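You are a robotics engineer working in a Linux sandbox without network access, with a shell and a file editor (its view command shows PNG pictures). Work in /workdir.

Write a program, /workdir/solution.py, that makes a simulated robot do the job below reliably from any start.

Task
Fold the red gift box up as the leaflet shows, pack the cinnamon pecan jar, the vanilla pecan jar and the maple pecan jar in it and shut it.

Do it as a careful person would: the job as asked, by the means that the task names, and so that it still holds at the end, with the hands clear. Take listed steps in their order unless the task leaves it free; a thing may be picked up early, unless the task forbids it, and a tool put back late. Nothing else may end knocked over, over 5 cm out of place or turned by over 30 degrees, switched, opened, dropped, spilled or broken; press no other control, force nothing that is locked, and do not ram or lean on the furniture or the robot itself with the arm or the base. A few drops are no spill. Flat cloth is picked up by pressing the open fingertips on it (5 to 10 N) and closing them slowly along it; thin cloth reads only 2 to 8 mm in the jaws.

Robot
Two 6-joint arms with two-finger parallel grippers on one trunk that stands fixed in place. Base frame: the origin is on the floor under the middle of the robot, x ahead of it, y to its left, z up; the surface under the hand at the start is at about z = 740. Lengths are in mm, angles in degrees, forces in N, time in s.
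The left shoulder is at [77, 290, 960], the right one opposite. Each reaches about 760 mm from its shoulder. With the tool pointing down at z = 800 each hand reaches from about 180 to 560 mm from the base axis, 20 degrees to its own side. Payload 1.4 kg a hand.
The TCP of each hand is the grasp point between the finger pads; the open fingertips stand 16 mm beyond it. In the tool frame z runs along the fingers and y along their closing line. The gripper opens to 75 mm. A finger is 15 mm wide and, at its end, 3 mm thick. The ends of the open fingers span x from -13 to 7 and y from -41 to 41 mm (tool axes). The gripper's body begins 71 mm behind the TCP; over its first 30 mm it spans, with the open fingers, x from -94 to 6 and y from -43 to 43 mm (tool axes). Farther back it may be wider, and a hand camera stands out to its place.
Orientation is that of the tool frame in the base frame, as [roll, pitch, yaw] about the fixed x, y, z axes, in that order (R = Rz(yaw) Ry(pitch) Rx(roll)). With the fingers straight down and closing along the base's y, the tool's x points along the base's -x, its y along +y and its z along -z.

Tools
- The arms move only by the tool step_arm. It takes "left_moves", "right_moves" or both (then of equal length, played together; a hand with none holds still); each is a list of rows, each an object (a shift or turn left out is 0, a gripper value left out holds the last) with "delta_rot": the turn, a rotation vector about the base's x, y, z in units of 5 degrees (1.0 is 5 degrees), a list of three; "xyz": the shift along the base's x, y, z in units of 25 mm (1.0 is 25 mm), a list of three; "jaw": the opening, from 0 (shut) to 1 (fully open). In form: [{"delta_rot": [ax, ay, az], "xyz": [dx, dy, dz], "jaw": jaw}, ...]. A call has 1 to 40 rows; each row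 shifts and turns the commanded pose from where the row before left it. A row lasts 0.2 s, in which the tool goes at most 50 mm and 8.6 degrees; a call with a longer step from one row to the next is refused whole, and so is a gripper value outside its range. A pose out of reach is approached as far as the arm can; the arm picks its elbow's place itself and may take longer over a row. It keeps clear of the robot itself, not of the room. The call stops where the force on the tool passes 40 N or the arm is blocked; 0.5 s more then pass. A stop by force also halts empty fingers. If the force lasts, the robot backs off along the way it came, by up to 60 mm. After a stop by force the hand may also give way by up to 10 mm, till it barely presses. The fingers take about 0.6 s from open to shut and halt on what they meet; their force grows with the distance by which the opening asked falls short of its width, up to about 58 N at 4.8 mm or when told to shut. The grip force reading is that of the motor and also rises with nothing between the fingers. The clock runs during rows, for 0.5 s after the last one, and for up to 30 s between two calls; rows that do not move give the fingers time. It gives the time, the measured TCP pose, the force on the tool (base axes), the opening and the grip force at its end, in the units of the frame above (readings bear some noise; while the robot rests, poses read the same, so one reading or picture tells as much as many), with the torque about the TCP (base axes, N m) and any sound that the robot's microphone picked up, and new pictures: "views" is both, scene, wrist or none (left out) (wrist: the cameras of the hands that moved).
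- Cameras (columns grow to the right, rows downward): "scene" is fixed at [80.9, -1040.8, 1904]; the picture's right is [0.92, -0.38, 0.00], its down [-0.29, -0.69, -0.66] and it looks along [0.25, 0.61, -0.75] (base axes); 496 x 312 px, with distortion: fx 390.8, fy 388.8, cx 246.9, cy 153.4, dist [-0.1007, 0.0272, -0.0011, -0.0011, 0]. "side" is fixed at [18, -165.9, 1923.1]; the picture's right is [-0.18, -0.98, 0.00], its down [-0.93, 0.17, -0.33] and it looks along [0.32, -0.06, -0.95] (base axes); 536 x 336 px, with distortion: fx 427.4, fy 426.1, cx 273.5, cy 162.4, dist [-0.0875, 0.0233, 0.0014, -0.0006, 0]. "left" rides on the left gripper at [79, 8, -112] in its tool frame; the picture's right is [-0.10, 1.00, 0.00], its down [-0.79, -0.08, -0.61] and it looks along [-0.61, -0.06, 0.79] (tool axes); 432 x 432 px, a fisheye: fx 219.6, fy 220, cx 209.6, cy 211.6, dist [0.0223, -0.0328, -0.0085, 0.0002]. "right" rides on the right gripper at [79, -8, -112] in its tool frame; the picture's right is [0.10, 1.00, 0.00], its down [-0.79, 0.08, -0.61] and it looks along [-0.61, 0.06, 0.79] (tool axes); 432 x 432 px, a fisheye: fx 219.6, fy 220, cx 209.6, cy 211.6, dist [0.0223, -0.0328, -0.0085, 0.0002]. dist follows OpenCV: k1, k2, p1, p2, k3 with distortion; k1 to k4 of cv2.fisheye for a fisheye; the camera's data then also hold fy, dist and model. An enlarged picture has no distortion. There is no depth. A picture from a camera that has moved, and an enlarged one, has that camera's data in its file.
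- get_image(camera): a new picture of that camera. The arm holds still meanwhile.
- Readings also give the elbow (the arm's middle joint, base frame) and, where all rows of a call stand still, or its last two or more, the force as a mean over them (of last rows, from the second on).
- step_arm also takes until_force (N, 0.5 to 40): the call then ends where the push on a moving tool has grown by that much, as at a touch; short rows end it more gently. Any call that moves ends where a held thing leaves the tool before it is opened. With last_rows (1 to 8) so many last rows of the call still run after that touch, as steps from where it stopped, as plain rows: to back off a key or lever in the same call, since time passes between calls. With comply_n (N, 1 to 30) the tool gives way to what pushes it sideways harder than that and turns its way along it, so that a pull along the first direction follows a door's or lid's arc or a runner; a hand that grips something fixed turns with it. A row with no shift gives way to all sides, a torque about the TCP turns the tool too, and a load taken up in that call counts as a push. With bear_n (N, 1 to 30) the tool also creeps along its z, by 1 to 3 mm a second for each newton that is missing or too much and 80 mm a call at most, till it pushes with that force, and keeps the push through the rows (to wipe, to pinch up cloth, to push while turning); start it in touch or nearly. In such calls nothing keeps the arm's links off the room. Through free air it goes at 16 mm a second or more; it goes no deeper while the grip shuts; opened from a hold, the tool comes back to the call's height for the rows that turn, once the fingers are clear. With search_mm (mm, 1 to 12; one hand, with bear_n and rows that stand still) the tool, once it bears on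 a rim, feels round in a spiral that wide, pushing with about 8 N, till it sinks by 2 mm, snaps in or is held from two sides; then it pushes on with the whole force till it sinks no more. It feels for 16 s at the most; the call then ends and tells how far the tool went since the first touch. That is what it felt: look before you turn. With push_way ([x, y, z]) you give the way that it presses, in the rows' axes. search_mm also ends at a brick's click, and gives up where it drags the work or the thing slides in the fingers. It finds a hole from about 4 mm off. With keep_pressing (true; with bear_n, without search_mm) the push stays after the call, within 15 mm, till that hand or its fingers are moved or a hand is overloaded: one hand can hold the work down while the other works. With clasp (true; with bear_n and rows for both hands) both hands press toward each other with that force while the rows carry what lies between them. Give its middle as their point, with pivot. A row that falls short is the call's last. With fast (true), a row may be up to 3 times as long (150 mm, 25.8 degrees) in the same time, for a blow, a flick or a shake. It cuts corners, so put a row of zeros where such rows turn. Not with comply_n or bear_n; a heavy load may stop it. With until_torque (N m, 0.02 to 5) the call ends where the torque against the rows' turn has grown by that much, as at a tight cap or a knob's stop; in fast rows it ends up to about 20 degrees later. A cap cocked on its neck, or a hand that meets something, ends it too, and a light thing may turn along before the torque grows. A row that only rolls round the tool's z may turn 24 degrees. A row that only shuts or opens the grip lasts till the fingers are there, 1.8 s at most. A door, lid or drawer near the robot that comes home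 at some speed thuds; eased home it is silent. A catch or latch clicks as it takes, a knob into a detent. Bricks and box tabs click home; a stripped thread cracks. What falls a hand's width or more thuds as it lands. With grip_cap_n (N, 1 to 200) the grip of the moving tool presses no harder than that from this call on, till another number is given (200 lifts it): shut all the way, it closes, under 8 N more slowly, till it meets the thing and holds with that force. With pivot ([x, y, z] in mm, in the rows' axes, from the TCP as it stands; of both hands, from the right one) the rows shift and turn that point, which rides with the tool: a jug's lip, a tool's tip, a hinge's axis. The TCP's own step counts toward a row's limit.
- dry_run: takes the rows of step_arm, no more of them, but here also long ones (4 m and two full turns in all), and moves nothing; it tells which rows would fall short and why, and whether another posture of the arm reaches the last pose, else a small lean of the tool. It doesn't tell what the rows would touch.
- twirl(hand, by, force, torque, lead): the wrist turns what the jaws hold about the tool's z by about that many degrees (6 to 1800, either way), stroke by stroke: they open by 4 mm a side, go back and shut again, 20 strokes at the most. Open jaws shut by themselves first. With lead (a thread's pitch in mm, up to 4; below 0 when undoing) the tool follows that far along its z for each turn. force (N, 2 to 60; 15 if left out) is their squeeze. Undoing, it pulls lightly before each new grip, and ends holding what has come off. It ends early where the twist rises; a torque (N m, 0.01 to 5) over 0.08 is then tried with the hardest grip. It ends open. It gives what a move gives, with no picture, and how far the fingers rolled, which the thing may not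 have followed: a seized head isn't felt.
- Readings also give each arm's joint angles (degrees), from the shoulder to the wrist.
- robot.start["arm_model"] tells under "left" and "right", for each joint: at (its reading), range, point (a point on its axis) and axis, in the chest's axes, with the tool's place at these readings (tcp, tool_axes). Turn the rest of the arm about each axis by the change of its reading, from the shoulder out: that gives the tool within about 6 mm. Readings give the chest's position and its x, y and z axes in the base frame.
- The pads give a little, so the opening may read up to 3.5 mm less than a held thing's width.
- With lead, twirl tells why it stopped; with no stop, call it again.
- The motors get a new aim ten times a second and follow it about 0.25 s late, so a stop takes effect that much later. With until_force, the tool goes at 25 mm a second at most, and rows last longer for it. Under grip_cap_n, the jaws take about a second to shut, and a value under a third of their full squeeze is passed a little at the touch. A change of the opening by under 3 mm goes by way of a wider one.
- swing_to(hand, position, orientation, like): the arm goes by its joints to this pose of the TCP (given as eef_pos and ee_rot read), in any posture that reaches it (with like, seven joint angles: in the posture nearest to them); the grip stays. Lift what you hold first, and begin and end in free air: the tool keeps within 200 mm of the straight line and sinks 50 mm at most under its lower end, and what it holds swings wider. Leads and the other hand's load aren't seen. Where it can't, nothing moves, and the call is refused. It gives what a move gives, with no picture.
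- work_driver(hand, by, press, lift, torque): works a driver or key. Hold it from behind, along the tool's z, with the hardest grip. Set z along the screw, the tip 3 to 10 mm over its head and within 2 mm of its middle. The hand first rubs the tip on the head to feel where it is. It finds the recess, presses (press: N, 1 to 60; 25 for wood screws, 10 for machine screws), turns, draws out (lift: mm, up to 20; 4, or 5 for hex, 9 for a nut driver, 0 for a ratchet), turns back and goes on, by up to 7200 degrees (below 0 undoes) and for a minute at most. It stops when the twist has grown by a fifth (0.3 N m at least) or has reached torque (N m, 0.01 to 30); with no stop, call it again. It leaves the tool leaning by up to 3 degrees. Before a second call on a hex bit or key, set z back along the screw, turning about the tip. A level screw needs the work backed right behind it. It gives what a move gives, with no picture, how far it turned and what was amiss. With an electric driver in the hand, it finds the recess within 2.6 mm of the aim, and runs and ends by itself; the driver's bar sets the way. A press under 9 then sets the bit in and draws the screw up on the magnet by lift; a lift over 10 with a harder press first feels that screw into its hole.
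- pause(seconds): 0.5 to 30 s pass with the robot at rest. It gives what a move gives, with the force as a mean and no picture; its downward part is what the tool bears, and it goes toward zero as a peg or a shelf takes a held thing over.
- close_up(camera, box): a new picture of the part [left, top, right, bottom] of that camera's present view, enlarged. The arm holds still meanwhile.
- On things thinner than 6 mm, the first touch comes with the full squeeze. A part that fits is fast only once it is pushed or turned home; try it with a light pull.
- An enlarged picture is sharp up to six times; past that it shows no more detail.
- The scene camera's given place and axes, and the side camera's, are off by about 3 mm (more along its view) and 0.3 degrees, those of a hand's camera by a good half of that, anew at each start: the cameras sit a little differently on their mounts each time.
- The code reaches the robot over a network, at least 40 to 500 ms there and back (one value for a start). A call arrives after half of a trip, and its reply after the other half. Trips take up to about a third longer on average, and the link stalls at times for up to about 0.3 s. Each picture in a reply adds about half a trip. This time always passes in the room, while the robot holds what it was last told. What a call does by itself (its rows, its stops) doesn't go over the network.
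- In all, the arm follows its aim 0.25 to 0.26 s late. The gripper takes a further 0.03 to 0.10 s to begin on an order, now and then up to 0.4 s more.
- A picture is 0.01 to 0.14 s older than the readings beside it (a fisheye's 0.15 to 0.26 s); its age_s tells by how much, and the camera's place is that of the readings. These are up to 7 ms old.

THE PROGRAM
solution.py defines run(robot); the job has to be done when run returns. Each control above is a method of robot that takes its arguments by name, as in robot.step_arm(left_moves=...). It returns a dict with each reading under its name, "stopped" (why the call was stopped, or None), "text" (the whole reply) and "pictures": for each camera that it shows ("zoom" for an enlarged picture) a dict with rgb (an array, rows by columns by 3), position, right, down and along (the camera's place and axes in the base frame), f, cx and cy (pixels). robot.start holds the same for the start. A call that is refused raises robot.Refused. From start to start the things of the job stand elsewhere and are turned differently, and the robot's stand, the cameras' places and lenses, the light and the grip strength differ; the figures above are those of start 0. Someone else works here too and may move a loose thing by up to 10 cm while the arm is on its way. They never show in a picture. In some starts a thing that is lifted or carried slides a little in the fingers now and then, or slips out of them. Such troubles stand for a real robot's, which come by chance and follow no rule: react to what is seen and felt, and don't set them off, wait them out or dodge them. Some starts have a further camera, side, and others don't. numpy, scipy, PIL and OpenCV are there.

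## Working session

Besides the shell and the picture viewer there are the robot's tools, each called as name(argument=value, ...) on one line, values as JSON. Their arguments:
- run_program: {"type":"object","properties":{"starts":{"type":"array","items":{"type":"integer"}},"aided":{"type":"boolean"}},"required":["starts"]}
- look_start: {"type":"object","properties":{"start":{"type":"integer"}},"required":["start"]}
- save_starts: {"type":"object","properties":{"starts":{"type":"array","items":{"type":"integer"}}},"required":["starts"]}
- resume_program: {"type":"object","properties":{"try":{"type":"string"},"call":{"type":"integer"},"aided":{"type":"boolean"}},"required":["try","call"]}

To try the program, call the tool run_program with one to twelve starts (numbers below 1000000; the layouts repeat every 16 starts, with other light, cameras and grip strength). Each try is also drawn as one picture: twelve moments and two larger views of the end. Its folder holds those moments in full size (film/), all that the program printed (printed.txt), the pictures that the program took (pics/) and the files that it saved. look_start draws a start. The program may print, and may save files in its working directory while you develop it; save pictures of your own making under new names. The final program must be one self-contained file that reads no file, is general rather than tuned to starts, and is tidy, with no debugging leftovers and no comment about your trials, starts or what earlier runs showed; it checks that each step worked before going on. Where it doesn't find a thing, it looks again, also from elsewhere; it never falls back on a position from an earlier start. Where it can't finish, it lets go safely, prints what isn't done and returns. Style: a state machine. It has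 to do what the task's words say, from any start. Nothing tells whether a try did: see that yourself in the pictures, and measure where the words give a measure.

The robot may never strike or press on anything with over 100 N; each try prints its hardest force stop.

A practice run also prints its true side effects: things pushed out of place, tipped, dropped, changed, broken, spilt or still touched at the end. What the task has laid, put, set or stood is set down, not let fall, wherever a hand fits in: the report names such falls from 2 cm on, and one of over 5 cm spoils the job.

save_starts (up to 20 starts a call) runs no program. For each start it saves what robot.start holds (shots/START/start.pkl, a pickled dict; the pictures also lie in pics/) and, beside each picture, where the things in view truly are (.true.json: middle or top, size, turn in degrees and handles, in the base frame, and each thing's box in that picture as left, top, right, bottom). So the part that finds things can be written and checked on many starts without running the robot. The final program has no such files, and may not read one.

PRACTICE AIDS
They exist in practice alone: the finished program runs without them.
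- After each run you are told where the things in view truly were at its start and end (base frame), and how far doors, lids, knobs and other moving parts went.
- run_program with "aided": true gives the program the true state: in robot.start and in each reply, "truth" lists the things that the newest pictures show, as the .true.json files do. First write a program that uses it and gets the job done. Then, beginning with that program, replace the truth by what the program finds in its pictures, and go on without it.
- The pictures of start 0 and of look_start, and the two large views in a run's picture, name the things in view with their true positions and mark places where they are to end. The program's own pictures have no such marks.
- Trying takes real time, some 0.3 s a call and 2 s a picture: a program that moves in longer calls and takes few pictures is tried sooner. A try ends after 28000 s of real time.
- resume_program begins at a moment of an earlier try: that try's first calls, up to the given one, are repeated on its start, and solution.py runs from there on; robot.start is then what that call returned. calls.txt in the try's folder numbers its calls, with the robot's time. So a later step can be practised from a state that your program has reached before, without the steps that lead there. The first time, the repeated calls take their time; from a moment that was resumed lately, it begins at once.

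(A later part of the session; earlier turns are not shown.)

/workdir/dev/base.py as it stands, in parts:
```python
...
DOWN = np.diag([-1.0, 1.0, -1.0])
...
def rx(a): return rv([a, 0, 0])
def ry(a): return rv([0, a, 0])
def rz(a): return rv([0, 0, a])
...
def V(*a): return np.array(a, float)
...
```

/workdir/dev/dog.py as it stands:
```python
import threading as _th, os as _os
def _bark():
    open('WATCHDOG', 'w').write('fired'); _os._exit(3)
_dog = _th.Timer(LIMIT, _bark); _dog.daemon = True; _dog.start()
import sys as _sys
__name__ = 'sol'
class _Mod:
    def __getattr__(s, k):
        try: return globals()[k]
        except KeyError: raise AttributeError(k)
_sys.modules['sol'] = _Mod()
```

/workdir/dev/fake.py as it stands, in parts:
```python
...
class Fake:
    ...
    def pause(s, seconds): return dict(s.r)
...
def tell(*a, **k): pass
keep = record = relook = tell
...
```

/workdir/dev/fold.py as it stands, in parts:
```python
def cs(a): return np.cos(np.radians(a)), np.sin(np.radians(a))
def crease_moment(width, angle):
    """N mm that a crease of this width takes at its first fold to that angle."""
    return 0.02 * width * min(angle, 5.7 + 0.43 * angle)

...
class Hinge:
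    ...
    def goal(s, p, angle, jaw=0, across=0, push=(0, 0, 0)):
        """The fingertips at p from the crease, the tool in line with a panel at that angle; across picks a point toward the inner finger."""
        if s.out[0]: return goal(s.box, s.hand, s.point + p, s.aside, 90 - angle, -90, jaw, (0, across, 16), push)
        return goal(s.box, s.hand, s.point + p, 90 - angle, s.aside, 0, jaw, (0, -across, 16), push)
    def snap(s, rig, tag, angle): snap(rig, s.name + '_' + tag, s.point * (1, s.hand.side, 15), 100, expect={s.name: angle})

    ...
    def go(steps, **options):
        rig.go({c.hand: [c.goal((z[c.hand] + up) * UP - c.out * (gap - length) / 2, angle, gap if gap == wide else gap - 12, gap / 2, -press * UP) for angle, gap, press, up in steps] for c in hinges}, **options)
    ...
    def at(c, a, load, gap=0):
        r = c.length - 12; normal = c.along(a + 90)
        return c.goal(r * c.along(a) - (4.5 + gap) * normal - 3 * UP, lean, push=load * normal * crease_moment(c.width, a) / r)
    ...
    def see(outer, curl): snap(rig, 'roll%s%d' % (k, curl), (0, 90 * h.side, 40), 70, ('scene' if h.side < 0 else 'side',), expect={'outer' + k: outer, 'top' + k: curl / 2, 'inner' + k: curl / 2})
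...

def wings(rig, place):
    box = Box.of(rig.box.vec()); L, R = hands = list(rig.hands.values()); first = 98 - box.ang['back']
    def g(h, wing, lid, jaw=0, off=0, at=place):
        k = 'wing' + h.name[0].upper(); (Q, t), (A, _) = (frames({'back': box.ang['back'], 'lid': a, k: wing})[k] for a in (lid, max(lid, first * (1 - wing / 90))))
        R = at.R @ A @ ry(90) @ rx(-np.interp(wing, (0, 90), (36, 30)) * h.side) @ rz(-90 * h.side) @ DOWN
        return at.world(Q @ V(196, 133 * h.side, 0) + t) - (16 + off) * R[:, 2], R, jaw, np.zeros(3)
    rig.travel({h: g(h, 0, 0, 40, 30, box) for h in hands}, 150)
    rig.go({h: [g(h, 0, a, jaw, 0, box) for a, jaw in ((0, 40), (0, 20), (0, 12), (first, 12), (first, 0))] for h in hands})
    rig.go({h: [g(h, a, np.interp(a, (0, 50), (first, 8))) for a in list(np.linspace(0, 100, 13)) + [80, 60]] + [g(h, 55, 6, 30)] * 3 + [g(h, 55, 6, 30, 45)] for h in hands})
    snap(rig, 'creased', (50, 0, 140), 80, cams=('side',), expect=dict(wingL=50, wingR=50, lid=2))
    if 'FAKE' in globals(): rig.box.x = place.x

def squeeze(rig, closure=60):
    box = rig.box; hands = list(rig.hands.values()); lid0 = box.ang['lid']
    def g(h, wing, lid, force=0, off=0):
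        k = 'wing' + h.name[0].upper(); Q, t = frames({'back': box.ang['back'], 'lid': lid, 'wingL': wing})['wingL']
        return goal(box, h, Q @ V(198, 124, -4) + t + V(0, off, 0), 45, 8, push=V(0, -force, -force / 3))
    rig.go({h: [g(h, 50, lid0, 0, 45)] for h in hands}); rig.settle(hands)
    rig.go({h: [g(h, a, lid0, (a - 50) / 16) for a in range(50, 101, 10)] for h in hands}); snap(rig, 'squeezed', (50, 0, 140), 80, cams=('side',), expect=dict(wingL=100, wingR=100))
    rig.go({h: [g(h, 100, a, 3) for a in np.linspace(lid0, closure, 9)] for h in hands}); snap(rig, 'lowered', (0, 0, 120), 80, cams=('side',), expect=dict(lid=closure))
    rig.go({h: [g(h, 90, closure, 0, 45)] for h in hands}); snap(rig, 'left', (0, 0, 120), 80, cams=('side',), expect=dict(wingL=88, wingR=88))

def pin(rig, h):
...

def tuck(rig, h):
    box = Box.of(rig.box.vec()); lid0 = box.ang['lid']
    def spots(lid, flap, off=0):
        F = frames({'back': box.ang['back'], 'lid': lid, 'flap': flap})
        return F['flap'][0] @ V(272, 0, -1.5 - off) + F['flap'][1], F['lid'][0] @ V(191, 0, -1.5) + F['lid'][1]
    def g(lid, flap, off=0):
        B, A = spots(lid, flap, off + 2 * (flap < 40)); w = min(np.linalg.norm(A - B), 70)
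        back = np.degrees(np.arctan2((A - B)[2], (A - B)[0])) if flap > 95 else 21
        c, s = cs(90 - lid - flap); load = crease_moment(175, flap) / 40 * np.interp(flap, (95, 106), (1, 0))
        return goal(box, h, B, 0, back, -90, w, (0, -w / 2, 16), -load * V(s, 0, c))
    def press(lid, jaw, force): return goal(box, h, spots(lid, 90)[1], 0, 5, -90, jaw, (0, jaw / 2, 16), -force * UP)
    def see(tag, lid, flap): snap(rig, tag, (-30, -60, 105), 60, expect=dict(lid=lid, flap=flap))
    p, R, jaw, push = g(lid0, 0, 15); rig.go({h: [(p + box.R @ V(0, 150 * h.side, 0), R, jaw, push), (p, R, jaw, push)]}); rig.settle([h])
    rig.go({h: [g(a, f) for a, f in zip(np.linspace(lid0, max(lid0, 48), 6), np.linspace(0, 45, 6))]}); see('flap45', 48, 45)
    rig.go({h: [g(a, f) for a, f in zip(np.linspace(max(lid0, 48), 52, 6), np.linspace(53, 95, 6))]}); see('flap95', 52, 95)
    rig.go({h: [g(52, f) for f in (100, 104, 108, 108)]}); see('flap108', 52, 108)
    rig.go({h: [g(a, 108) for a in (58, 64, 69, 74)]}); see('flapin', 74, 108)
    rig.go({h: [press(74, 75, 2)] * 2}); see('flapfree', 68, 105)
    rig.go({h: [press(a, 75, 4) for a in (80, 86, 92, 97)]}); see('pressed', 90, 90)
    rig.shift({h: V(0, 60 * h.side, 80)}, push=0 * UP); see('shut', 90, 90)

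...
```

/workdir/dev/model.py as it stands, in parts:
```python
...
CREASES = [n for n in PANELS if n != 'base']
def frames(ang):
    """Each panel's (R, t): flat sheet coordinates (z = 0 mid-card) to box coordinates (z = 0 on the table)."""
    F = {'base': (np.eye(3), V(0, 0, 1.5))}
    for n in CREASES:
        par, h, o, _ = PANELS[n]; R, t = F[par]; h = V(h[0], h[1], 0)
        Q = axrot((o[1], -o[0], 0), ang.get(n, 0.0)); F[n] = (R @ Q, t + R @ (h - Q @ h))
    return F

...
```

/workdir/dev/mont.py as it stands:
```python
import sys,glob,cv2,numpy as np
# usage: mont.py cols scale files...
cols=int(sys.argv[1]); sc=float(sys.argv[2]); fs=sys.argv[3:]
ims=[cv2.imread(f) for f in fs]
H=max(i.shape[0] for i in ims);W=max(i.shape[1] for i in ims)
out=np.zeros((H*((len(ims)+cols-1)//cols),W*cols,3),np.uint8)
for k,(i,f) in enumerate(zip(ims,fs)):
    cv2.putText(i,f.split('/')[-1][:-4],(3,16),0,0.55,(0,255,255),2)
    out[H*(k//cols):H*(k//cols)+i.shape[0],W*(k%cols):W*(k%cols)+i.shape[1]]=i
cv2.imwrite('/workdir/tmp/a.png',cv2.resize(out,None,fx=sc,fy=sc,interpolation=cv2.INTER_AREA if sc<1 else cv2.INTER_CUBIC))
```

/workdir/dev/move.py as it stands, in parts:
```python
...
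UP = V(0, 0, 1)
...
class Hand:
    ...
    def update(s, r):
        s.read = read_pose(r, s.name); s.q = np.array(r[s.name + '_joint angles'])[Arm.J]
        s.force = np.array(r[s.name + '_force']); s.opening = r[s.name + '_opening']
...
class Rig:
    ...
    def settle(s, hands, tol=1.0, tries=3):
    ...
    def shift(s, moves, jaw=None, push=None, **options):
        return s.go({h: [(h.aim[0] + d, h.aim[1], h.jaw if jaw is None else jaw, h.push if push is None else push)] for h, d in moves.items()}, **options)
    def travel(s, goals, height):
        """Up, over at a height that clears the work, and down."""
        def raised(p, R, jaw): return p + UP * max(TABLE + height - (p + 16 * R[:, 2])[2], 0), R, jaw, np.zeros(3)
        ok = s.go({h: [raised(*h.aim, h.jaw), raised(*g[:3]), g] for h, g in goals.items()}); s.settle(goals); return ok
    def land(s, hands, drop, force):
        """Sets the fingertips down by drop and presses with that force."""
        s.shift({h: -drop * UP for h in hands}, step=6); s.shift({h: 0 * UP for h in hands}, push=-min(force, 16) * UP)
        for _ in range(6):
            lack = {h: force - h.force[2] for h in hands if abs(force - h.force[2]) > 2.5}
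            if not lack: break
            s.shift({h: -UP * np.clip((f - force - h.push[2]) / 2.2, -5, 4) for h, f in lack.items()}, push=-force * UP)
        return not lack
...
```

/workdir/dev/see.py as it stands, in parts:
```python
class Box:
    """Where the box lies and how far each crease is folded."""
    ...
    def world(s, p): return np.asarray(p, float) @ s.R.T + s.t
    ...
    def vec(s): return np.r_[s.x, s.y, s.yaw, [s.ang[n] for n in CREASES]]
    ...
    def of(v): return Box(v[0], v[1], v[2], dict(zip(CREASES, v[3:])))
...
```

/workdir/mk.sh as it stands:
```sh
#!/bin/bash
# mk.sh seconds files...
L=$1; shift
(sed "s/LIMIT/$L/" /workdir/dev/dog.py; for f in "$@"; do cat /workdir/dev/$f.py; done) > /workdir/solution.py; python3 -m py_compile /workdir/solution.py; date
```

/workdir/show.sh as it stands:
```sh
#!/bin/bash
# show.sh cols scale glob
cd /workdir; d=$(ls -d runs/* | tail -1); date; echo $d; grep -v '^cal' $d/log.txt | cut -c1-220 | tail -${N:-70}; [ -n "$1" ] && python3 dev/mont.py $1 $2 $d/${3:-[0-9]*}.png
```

```bash
cd /workdir && ./show.sh 4 0.8
```

```text
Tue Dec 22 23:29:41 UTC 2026
runs/049_start9
   creased | l -14,130,178 e 3,-1,-2 F 1,0,-1 o30 | r -9,-127,180 e 3,1,0 F -1,1,-2 o29
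# 354 creased t 585.6 box 411 -8 741 4 0 bearL=89 innerL=100 innerR=98 outerL=89 outerR=89 topL=79 topR=81 wingL=44 wingR=48
KEEP creased 354
   squeezed | l 39,89,145 e -1,-1,0 F -1,2,0 o0 | r 40,-87,148 e 0,3,2 F 4,-3,0 o0
# 359 squeezed t 592.7 box 411 -8 741 4 0 bearL=89 bearR=89 innerL=100 innerR=98 lid=2 outerL=89 topL=79 topR=81 wingL=94 wingR=94
   lowered | l -17,87,90 e -1,-3,4 F 0,1,2 o0 | r -17,-87,92 e -1,3,6 F 0,-2,2 o0
# 361 lowered t 595.9 box 408 -9 741 4 0 bearL=89 bearR=89 fearL=89 innerL=100 innerR=98 outerL=89 outerR=89 topL=79 topR=81 wingL=63 wingR=65
   left | l -13,141,85 e 3,0,-2 F 2,-1,-2 o0 | r -16,-142,89 e 0,-1,2 F -3,1,0 o0
# 363 left t 597.6 box 408 -9 741 4 0 bearL=89 bearR=89 fearL=89 innerL=100 innerR=98 outerL=89 outerR=89 topL=79 topR=81 wingL=50 wingR=50
KEEP lowered 363
   pinned | r -6,-104,60 e -1,-2,-3 F 2,-1,21 o11
   flap45 | l -32,1,137 e -1,1,-4 F 0,0,2 o69 | r -6,-104,60 e -1,-2,-3 F 1,1,21 o11
# 375 flap45 t 615.1 box 408 -8 741 4 0 back=83 bearR=89 front=87 innerR=98 outerR=89 topL=79 topR=81 wingL=50 wingR=50
   flap95 | l -6,-4,124 e 8,-3,0 F -2,2,1 o56 | r -6,-105,60 e -1,-2,-3 F 1,0,21 o11
# 377 flap95 t 617.6 box 408 -8 741 4 0 back=83 bearR=89 front=87 innerR=98 outerR=89 topL=79 topR=81 wingL=50 wingR=50
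   flap108 | l -8,-1,109 e 0,0,-4 F 2,-3,0 o50 | r -6,-105,60 e -1,-2,-3 F 2,-1,20 o11
# 379 flap108 t 620.6 box 408 -8 741 4 0 back=83 bearR=89 front=87 innerL=100 innerR=98 outerR=89 topL=79 topR=81 wingL=50 wingR=50
   flapin | l -20,-1,78 e 0,0,-4 F 2,-4,-1 o50 | r -6,-105,60 e -1,-2,-3 F 2,-1,21 o11
# 381 flapin t 622.8 box 408 -8 741 4 0 back=83 bearR=90 front=87 innerL=100 innerR=98 outerL=89 outerR=89 topL=79 topR=80 wingR=50
   flapfree | l -36,-1,89 e 0,0,-2 F -3,3,0 o74 | r -8,-106,59 e -3,-3,-5 F 0,-2,20 o11
# 383 flapfree t 625.2 box 408 -8 741 4 0 back=83 bearR=90 front=85 innerL=100 innerR=98 outerL=89 outerR=89 topL=78 topR=80 wingR=50
   pressed | l -43,-2,61 e -1,-1,-3 F 1,0,1 o74 | r -8,-106,59 e -3,-3,-5 F -1,-1,20 o11
# 385 pressed t 627.4 box 408 -8 741 4 0 back=83 bearR=90 front=85 innerL=100 innerR=98 outerL=89 outerR=89 topL=78 topR=80 wingR=50
   shut | l -37,60,140 e 2,1,-4 F 4,-4,0 o74 | r -8,-106,59 e -3,-3,-5 F 0,-2,21 o11
# 387 shut t 629.4 box 408 -8 741 4 0 bearR=90 fearL=89 innerL=100 innerR=98 outerL=89 outerR=89 topL=78 topR=80 wingL=50 wingR=50
   end | l -37,60,140 e 1,1,-4 F 2,-3,-1 o74 | r -10,-163,121 e -1,0,-3 F -1,1,-2 o10
# 391 end t 631.3 box 408 -8 741 4 0 bearR=89 fearL=89 fearR=89 innerL=100 innerR=98 outerL=89 outerR=89 topL=78 topR=80 wingL=50 wingR=50
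```

View /workdir/tmp/a.png

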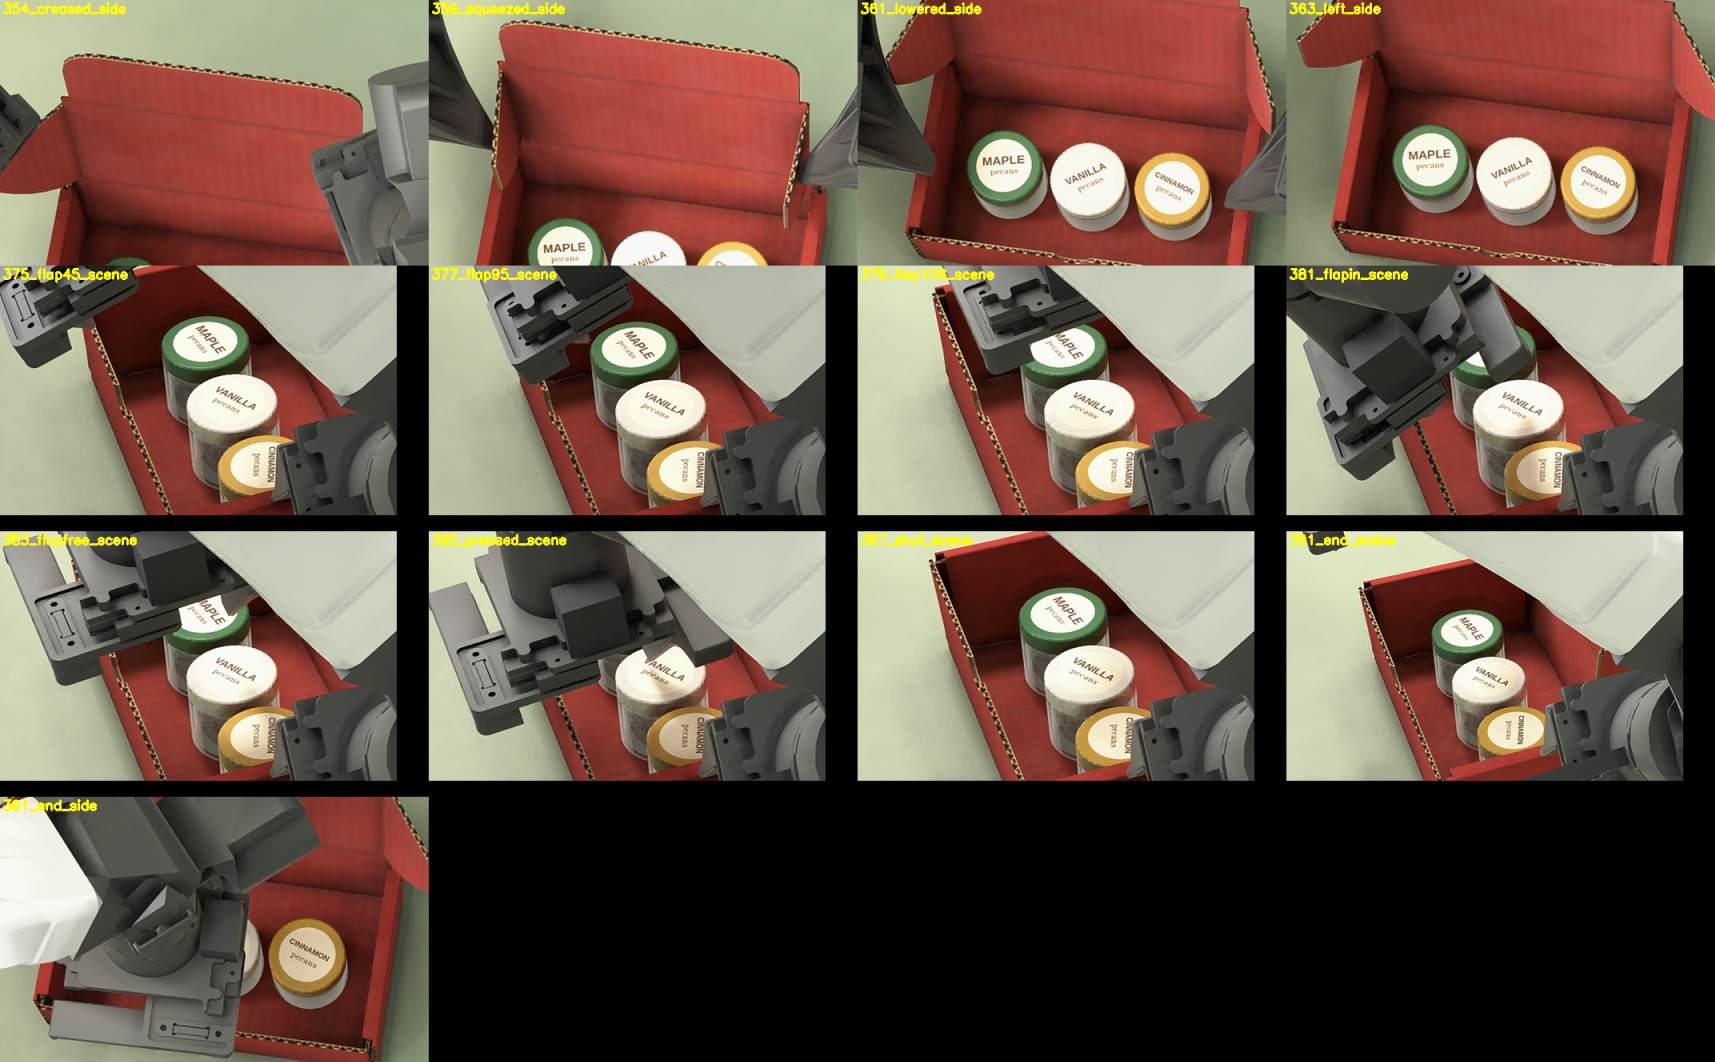

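```bash
cd /workdir && python3 - <<'E'
s=open('dev/fold.py').read()
a=s.index('def squeeze('); b=s.index('def pin(')
s=s[:a]+'''def squeeze(rig, top=166):
    box = rig.box; hands = list(rig.hands.values()); lid = 90 - box.ang['back']
    def g(h, wing, force=0, off=0, gap=0):
        F = frames({'back': box.ang['back'], 'lid': lid, 'wingL': wing}); p = F['wingL'][0] @ V(194, 132, -1.5 - 3 * (wing < 115)) + F['wingL'][1]
        w = (F['lid'][0] @ V(194, 0, -1.5) + F['lid'][1])[0] - p[0] + np.interp(wing, (100, 130), (18, 0)) + gap
        return goal(box, h, p + V(-gap, off, 0), 57, 0, -90, w, (0, -w / 2, 16), V(0, -force, 0))
    rig.go({h: [g(h, 50, 0, 45)] for h in hands}); rig.settle(hands)
    rig.go({h: [g(h, a, np.interp(a, (50, 100, 140), (0, 2, 0))) for a in np.linspace(50, top, 14)] + [g(h, top)] * 2 for h in hands}); snap(rig, 'squeezed', (50, 0, 140), 80, cams=('side',), expect=dict(wingL=top, wingR=top, lid=lid))
    rig.go({h: [g(h, a, gap=5) for a in np.linspace(top, 100, 6)] + [g(h, 100, 0, 70, 5)] for h in hands}); snap(rig, 'left', (50, 0, 140), 80, cams=('side',), expect=dict(wingL=88, wingR=88))

def crease_flap(rig, h, top=100):
    box = rig.box; lid0 = box.ang['lid']; first = 14 + 90 - box.ang['back'] - lid0
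    def g(lid, flap, jaw=0, off=0, tilt=None):
        Q, t = frames({'back': box.ang['back'], 'lid': lid, 'flap': flap})['flap']; lean = box.ang['back'] - 90 + lid + max(flap, first)
        return goal(box, h, Q @ V(270 + off, 45 + off / 2, 0) + t, 0, lean, -90, jaw, push=V(crease_moment(175, flap) / 110 * (jaw == 0), 0, 0))
    def sideways(go):
        p, R, jaw, push = go; Rn = R @ ry(TILT); return p + 16 * (R - Rn)[:, 2], Rn, jaw, push
    def run(path): rig.go({h: [sideways(v) for v in path]})
    run([g(lid0, 0, 40, 35)]); rig.settle([h]); run([g(lid0, 0, 40), g(lid0, 0, 20), g(lid0, first, 10), g(lid0, first)]); snap(rig, 'flap0', (50, 0, 190), 60, cams=('side',), expect=dict(flap=first))
    run([g(a, f) for a, f in zip(np.linspace(lid0, -10, 11), np.linspace(first, top, 11))]); snap(rig, 'flaptop', (50, 0, 190), 60, cams=('side',), expect=dict(flap=top, lid=-10))
    run([g(a, f) for a, f in zip(np.linspace(-10, 0, 6), np.linspace(top, 54, 6))] + [g(0, 54, 30)] * 3 + [g(0, 54, 30, 40)]); rig.shift({h: V(0, 100 * h.side, 0)}); snap(rig, 'flaprest', (50, 0, 190), 60, cams=('side',), expect=dict(flap=50, lid=0))
TILT = -30

'''+s[b:]
s=s.replace("g(lid0, 0, 15); rig.go","g(lid0, flap0, 12); rig.go").replace("lid0 = box.ang['lid']\n    def spots","lid0, flap0 = box.ang['lid'], box.ang['flap']\n    def spots")
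s=s.replace("zip(np.linspace(lid0, max(lid0, 48), 6), np.linspace(0, 45, 6))]}); see('flap45', 48, 45)","zip(np.linspace(lid0, 48, 7), np.linspace(flap0, flap0 + 13, 7))]}); see('flap63', 48, 63)").replace("zip(np.linspace(max(lid0, 48), 52, 6), np.linspace(53, 95, 6))","zip(np.linspace(48, 52, 6), np.linspace(flap0 + 16, 95, 6))")
s=s.replace("off + 2 * (flap < 40)","off + 2 * (lid + flap < 90)").replace("load = crease_moment(175, flap) / 40 *","load = (flap - flap0) * 3.5 / 40 *").replace("cs(90 - lid - flap)","cs(180 - box.ang['back'] - lid - flap)")
s=s.replace("(-30, -60, 105), 60, expect","(-30, -30, 105), 50, ('side',), expect")
open('dev/fold.py','w').write(s)
E
cat > dev/e10.py <<'E'
SAVED = None
def trial(rig, box, L, R):
    box.ang.update({k: 90 for k in CREASES}); box.ang.update(lid=0, flap=0, wingL=50, wingR=50, back=83)
    rig.go({h: [goal(box, h, (-80, 230, 130), 0, 10)] for h in (L, R)})
    squeeze(rig); pin(rig, R); crease_flap(rig, L)
    tuck(rig, L)
E
./mk.sh 600 base model see move exp fold e10; python3 dev/fake.py 411 -8 4 | sed 's/r:finger-\(outer\|top\|inner\)R[^,]*,\?//g'
```

```text
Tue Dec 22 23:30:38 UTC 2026
squeezed       t=10  | l:finger-lid 0 z-32..16, l:finger-flap 0 z-53..-7, l:finger-wingL 0 z-32..16, r:finger-lid 0 z-32..16, r:finger-flap 0 z-53..-7, r:finger-wingR 0 z-32..16
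left           t=12  | 
flap0          t=21  | l:finger-flap 0 z-12..16,   
flaptop        t=24  | l:finger-flap 0 z-10..16,   
flaprest       t=29  |   
TROUBLE the left hand cannot reach [499.  -2. 983.   1. -21. -86.] [ 42.4  64.   10.5  88.  105.1 -45.9]
trouble        t=29  |   
```

```bash
cd /workdir && python3 - <<'E'
s=open('dev/fold.py').read()
s=s.replace("w = min(np.linalg.norm(A - B), 70)","w = min(np.linalg.norm(A - B), 70, 10 + 1.5 * max(lid, 0))")
s=s.replace("return goal(box, h, B, 0, back, -90, w,","return goal(box, h, B, np.interp(lid, (0, 45), (20, 0)), back, -90, w,")
open('dev/fold.py','w').write(s)
E
./mk.sh 600 base model see move exp fold e10; python3 dev/fake.py 411 -8 4 | sed 's/r:finger-\(outer\|top\|inner\)R[^,]*,\?//g' | tail -n +6
cat > dev/e9.py <<'E'
SAVED = '049_start9/creased'
def trial(rig, box, L, R):
    squeeze(rig); keep(rig, 'squeezed'); pin(rig, R); crease_flap(rig, L); keep(rig, 'flap')
    tuck(rig, L); rig.shift({R: V(-100, -200, 60), L: V(-50, 200, 0)}, push=0 * UP); rig.robot.pause(seconds=3); snap(rig, 'end', (0, 0, 60), 80, cams=('scene', 'side'))
E
./mk.sh 1200 base model see move exp fold e9
```

```text
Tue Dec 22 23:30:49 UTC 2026
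flap63         t=33  | l:finger-flap 0 z13..16,    r:finger-wingR 0 z16..16
flap95         t=35  | l:finger-flap 0 z13..16,    r:finger-wingR 0 z16..16
flap108        t=38  | l:finger-lid 0 z13..16, l:finger-flap 0 z13..16,    r:finger-wingR 0 z16..16
flapin         t=39  | l:finger-lid 0 z13..16, l:finger-flap 0 z13..16,    r:finger-wingR 1 z16..16
flapfree       t=41  | l:finger-lid 0 z5..13,    r:finger-wingR 1 z16..16
pressed        t=43  | l:finger-lid 0 z7..13, r:finger-lid 4 z16..16,    r:finger-wingR 2 z16..16
shut           t=44  | r:finger-lid 4 z16..16,    r:finger-wingR 2 z16..16
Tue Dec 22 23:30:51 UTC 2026
```

resume_program(try="049_start9", call=354, aided=true)

```text
start 9: the program ran to its end; ended at 661 s after 52 calls; force stops 0; side effects: none; picture: runs/050_start9/film.png
truly, at the start (base frame, mm): red gift box middle [388.0, 30.0, 741.0], turned -82.0 degrees; cinnamon pecan jar middle [518.0, 240.0, 761.0], turned -59.0 degrees; red gift box inside top [392.0, 31.0, 743.0], turned -82.0 degrees; vanilla pecan jar middle [604.0, 217.0, 761.0], turned 11.0 degrees; maple pecan jar middle [361.0, -273.0, 761.0], turned -90.0 degrees; red gift box right front ear middle [319.0, -106.0, 741.0], turned to -0.0 degrees (shut 90.0, open 0.0); red gift box right outer wall middle [407.0, -104.0, 741.0], turned to -0.0 degrees (shut 90.0, open 0.0); red gift box front wall middle [300.0, 18.0, 741.0], turned to 0.0 degrees (shut 90.0, open 0.0); red gift box right wall top middle [412.0, -140.0, 741.0], turned to 0.0 degrees (shut 90.0, open 0.0); red gift box right inner wall middle [417.0, -175.0, 741.0], turned to 0.0 degrees (shut 90.0, open 0.0); red gift box right back ear middle [492.0, -81.0, 741.0], turned to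 0.0 degrees (shut 90.0, open 0.0); large flame ring middle [355.0, 380.0, 749.0], turned -81.0 degrees; red gift box back wall middle [476.0, 43.0, 741.0], turned to -0.0 degrees (shut 90.0, open 0.0); red gift box left front ear middle [284.0, 142.0, 741.0], turned to -0.0 degrees (shut 90.0, open 0.0); red gift box left outer wall middle [369.0, 165.0, 741.0], turned to -0.0 degrees (shut 90.0, open 0.0); red gift box right lid wing middle [579.0, -60.0, 741.0], turned to 0.0 degrees (shut 90.0, open 0.0)
truly, at the end (base frame, mm): red gift box middle [423.0, 25.0, 741.0], turned -78.0 degrees; cinnamon pecan jar middle [427.0, -29.0, 764.0], turned -99.0 degrees; red gift box inside top [427.0, 26.0, 743.0], turned -78.0 degrees; vanilla pecan jar middle [418.0, 24.0, 764.0], turned -48.0 degrees; maple pecan jar middle [410.0, 78.0, 764.0], turned -66.0 degrees; large flame ring middle [355.0, 380.0, 749.0], turned -81.0 degrees; red gift box left lid wing middle [452.0, 146.0, 862.0], turned to 33.8 degrees (shut 90.0, open 0.0); ramekin middle [495.0, -320.0, 763.0], turned -86.0 degrees; red gift box left wall top middle [401.0, 123.0, 807.0], turned to 79.0 degrees (shut 90.0, open 0.0); red gift box left front ear middle [368.0, 116.0, 774.0], turned to 89.5 degrees (shut 90.0, open 0.0); red gift box left outer wall middle [401.0, 126.0, 774.0], turned to 89.6 degrees (shut 90.0, open 0.0); red gift box left inner wall middle [402.0, 119.0, 776.0], turned to 100.3 degrees (shut 90.0, open 0.0); red gift box left back ear middle [436.0, 130.0, 775.0], turned to 89.6 degrees (shut 90.0, open 0.0); red gift box right front ear middle [411.0, -80.0, 774.0], turned to 89.5 degrees (shut 90.0, open 0.0); red gift box right wall top middle [444.0, -73.0, 807.0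], turned to 81.6 degrees (shut 90.0, open 0.0); red gift box right outer wall middle [445.0, -76.0, 774.0], turned to 89.6 degrees (shut 90.0, open 0.0)
truly, parts that move: red gift box right front ear turns from 90 (shut) to 0 (open) degrees: -0 at the start, -0 to 89.5 on the way, 89.5 at the end; red gift box right outer wall turns from 90 (shut) to 0 (open) degrees: -0 at the start, -0 to 90 on the way, 89.6 at the end; red gift box front wall turns from 90 (shut) to 0 (open) degrees: 0 at the start, 0 to 87.4 on the way, 85.9 at the end; red gift box right wall top turns from 90 (shut) to 0 (open) degrees: 0 at the start, 0 to 81.6 on the way, 81.6 at the end; red gift box right inner wall turns from 90 (shut) to 0 (open) degrees: 0 at the start, 0 to 98.4 on the way, 97.7 at the end; red gift box right back ear turns from 90 (shut) to 0 (open) degrees: 0 at the start, 0 to 90.5 on the way, 89.8 at the end; red gift box back wall turns from 90 (shut) to 0 (open) degrees: -0 at the start, -0 to 83.1 on the way, 83.1 at the end; red gift box left front ear turns from 90 (shut) to 0 (open) degrees: -0 at the start, -0 to 89.5 on the way, 89.5 at the end
```

```bash
cd /workdir && ./show.sh 5 0.7 | sed 's/ \(bear\|fear\|inner\|outer\|top\)[LR]=[0-9]*//g'
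```

```text
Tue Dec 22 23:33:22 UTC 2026
runs/050_start9
   squeezed | l 68,61,140 e 8,8,2 F -2,15,4 o13 | r 59,-66,137 e 0,-13,-1 F -5,-13,6 o13
# 359 squeezed t 596.1 box 407 12 743 6 1 back=83 flap=3 wingL=44 wingR=99
   left | l 50,158,136 e -1,-1,-2 F -4,-1,0 o64 | r 53,-159,141 e 1,1,2 F -5,1,0 o64
# 361 left t 599.1 box 398 19 741 17 0 wingL=24 wingR=57
KEEP squeezed 361
   pinned | l 87,138,136 e -1,0,-3 F -1,0,0 o64 | r -6,-135,6 e -1,-33,-34 F -3,-2,9 o9
   flap0 | l 70,46,213 e 0,1,0 F -1,3,1 o2 | r -6,-135,6 e -1,-33,-34 F -1,-2,8 o9
# 379 flap0 t 621.9 box 403 22 741 15 0 back=83 flap=13 front=87 lid=5 wingL=33 wingR=57
   flaptop | l 59,43,181 e 0,-2,5 F -1,1,4 o2 | r -7,-137,6 e 0,-33,-34 F -1,-2,7 o9
# 381 flaptop t 625.4 box 418 24 741 11 0 flap=86 lid=4 wingL=33 wingR=57
   flaprest | l 39,163,228 e -1,0,-1 F 2,-1,1 o29 | r -13,-136,6 e 2,-33,-34 F -1,-3,8 o9
# 384 flaprest t 630.4 box 424 25 741 9 0 back=83 flap=44 front=87 wingL=33 wingR=57
KEEP flap 384
   flap63 | l -10,2,161 e 5,2,4 F -1,-1,5 o70 | r -14,-136,6 e 4,-33,-34 F -1,-3,8 o9
# 390 flap63 t 639.0 box 424 25 741 9 0 flap=96 front=87 lid=12 wingL=33 wingR=56
   flap95 | l -3,0,130 e 11,0,6 F -2,-1,4 o56 | r -14,-136,6 e 4,-33,-34 F 1,-3,8 o9
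# 392 flap95 t 641.6 box 424 25 741 9 0 back=83 flap=134 front=87 lid=10 wingR=56
   flap108 | l -11,2,111 e -2,2,-1 F 2,-5,0 o50 | r -14,-136,6 e 4,-33,-34 F 0,-4,8 o9
# 394 flap108 t 644.2 box 429 25 741 11 0 back=83 flap=109 front=87 lid=1
   flapin | l -25,3,81 e 0,2,-1 F 1,-4,0 o50 | r -23,-135,6 e 2,-33,-34 F 0,-3,8 o9
# 396 flapin t 646.5 box 429 25 741 11 0 back=83 flap=72 front=87 lid=3
   flapfree | l -41,3,90 e 0,1,-2 F -2,4,1 o75 | r -24,-135,6 e 2,-33,-34 F 0,-3,8 o9
# 398 flapfree t 648.8 box 423 25 741 12 0 back=83 flap=72 front=85 lid=3
   pressed | l -42,2,62 e -1,0,-2 F 0,0,1 o75 | r -20,-136,6 e 2,-33,-34 F 0,-3,8 o9
# 400 pressed t 651.0 box 423 25 741 12 0 back=83 front=85 lid=3
   shut | l -28,62,143 e 1,1,-1 F 2,-4,0 o75 | r -20,-136,6 e 2,-33,-34 F 0,-3,8 o9
# 402 shut t 653.0 box 423 25 741 12 0 flap=62 lid=2 wingL=33
   end | l -37,271,144 e -1,4,-1 F 2,-2,0 o75 | r -161,-278,100 e 0,-1,0 F 3,-2,-1 o9
# 406 end t 655.8 box 423 25 741 12 0 wingL=33 wingR=56
```

View /workdir/tmp/a.png

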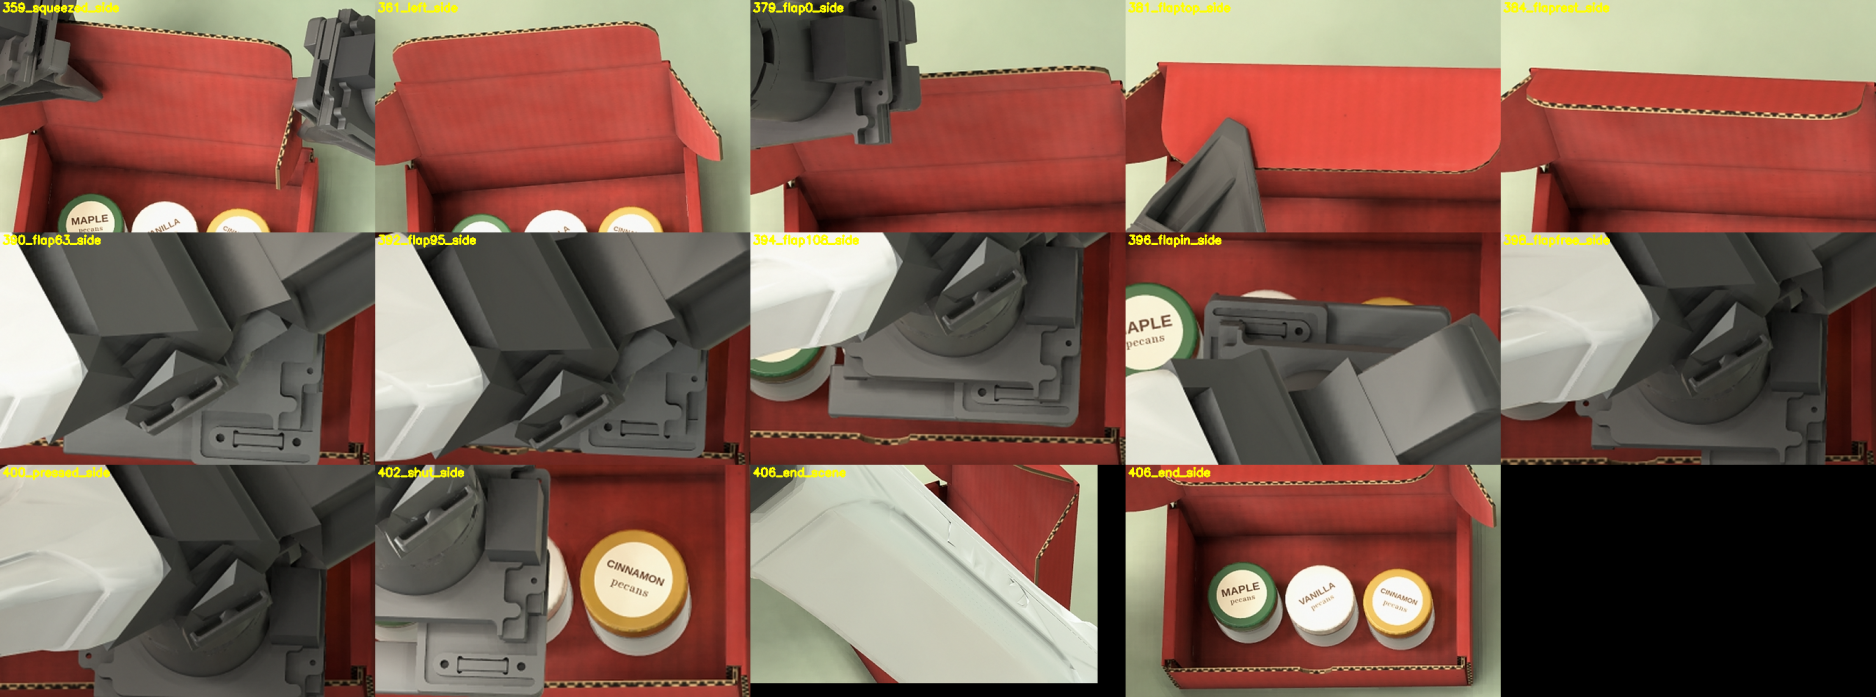

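```bash
cd /workdir && python3 - <<'E'
s=open('dev/fold.py').read()
a=s.index('def wings('); b=s.index('def tuck(')
s=s[:a]+'''def wings(rig, place, closure=42):
    box = Box.of(rig.box.vec()); L, R = hands = list(rig.hands.values()); first = 98 - box.ang['back']
    def g(h, wing, lid, jaw=0, off=0, at=place):
        k = 'wing' + h.name[0].upper(); (Q, t), (A, _) = (frames({'back': box.ang['back'], 'lid': a, k: wing})[k] for a in (lid, max(lid, first * (1 - wing / 90))))
        R = at.R @ A @ ry(90) @ rx(-np.interp(wing, (0, 90), (36, 30)) * h.side) @ rz(-90 * h.side) @ DOWN
        return at.world(Q @ V(196, 133 * h.side, 0) + t) - (16 + off) * R[:, 2], R, jaw, np.zeros(3)
    def f(lid, flap, jaw=0, off=0, side=0):
        Q, t = frames({'back': box.ang['back'], 'lid': lid, 'flap': flap})['flap']; R = place.R @ Q @ ry(90) @ rx(-30) @ rz(-90) @ DOWN
        return place.world(Q @ V(268, 45 + side, 0) + t) - (16 + off) * R[:, 2], R, jaw, np.zeros(3)
    def see(tag, **expect): snap(rig, tag, (0, 0, 140), 70, cams=('side',), expect=expect)
    def leave(h):
        rig.go({h: [g(h, 92, closure, 16)] * 3 + [g(h, 92, closure, 16, 40)]}); rig.shift({h: V(0, 90 * h.side, 10)})
    rig.travel({h: g(h, 0, 0, 40, 30, box) for h in hands}, 150)
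    rig.go({h: [g(h, 0, a, jaw, 0, box) for a, jaw in ((0, 40), (0, 20), (0, 12), (first, 12), (first, 0))] for h in hands})
    rig.go({h: [g(h, a, np.interp(a, (0, 50), (first, 8))) for a in np.linspace(0, 97, 13)] + [g(h, 97, a) for a in np.linspace(8, closure, 6)] for h in hands}); see('wings', wingL=96, wingR=96, lid=closure)
    leave(L); rig.go({L: [f(closure - 3, 0, 50, 35, 60), f(closure - 3, 0, 50, 35)]}); rig.settle([L])
    rig.go({L: [f(closure - 3, 0, 50), f(closure - 3, 0, 20)] + [f(closure, 0)] * 2}); see('flap0', wingL=87)
    leave(R); see('rgone', wingR=87)
    rig.go({L: [f(a, 0) for a in np.linspace(closure, 66, 5)]}); see('lid66', lid=66)
    rig.go({L: [f(58, 0), f(58, 0, 40), f(58, 0, 40), f(58, 0, 40, 40), f(58, 0, 40, 40, 100)]}); see('lidfree', lid=55)

def pin(rig, h):
    def g(y, z): return goal(rig.box, h, (-5, y, z), 48, 5, 0, 10, (0, -5, 16))
    rig.go({h: [g(125, 71)]}); rig.settle([h]); rig.go({h: [g(98.5, 71)]}); rig.settle([h]); rig.land([h], 3, 22); tell(rig, 'pinned', rig.box)

'''+s[b:]
a=s.index("    rig.go({h: [g(a, f) for a, f in zip(np.linspace(lid0, 48, 7)"); b=s.index("    rig.go({h: [g(52, f) for f in (100")
s=s[:a]+'''    for k in range(4):
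        rig.go({h: [g(np.interp(f, (0, 95), (lid0, 52)), f) for f in np.linspace(24 * k, 24 * k + 23, 4)[1:]]}); see('flap%d' % (24 * k + 23), 52, 24 * k + 23)
'''+s[b:]
s=s.replace("load = (flap - flap0) * 3.5 / 40 *","load = crease_moment(175, flap) / 60 *").replace("(-30, -30, 105), 50, ('side',), expect","(-30, 0, 120), 40, ('side',), expect")
open('dev/fold.py','w').write(s)
E
cat > dev/e10.py <<'E'
SAVED = None
def trial(rig, box, L, R):
    box.ang.update({k: 90 for k in CREASES}); box.ang.update(lid=0, flap=0, wingL=0, wingR=0, back=83)
    rig.go({h: [goal(box, h, (-80, 230, 130), 0, 10)] for h in (L, R)})
    wings(rig, Box(425, 0, 0)); pin(rig, R)
    tuck(rig, L)
E
./mk.sh 600 base model see move exp fold e10; python3 dev/fake.py 425 0 0 | sed 's/r:finger-\(outer\|top\|inner\)R[^,]*,\?//g'
cat > dev/e9.py <<'E'
SAVED = '047_start9/full'
def trial(rig, box, L, R):
    wings(rig, Box(425, 0, 0)); pin(rig, R); keep(rig, 'flap')
    tuck(rig, L); rig.go({h: [goal(box, h, (-150, 400, 150), 10, 0, -60)] for h in (L, R)}); rig.robot.pause(seconds=3); snap(rig, 'end', (0, 0, 60), 80, cams=('scene', 'side'))
E
./mk.sh 1200 base model see move exp fold e9
```

```text
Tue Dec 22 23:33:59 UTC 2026
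wings          t=15  | l:finger-flap 2 z-48..-48, l:finger-wingL 0 z1..16, r:finger-flap 2 z-48..-48, r:finger-wingR 0 z1..16
flap0          t=24 hands=23(hand/arm) | l:finger-flap 0 z-12..16, r:finger-flap 2 z-48..-48, r:finger-wingR 0 z1..16
rgone          t=27  | l:finger-flap 0 z-12..16
lid66          t=29  | l:finger-flap 0 z-12..16
lidfree        t=31  | 
flap23         t=41  | l:finger-flap 0 z4..16,    r:finger-wingR 0 z13..16
flap47         t=42  | l:finger-flap 0 z9..16,    r:finger-wingR 0 z13..16
flap71         t=43  | l:finger-flap 0 z13..16,    r:finger-wingR 0 z13..16
flap95         t=45  | l:finger-flap 0 z13..16,    r:finger-wingR 0 z13..16
flap108        t=47  | l:finger-lid 0 z13..16, l:finger-flap 0 z13..16,    r:finger-wingR 0 z13..16
flapin         t=48  | l:finger-lid 0 z13..16, l:finger-flap 0 z13..16,    r:finger-wingR 1 z16..16
flapfree       t=50  | l:finger-lid 0 z5..13,    r:finger-wingR 0 z16..16
pressed        t=52  | l:finger-lid 0 z7..13, r:finger-lid 4 z16..16,    r:finger-wingR 2 z16..16
shut           t=53  | r:finger-lid 4 z16..16,    r:finger-wingR 2 z16..16
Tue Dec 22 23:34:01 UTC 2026
```

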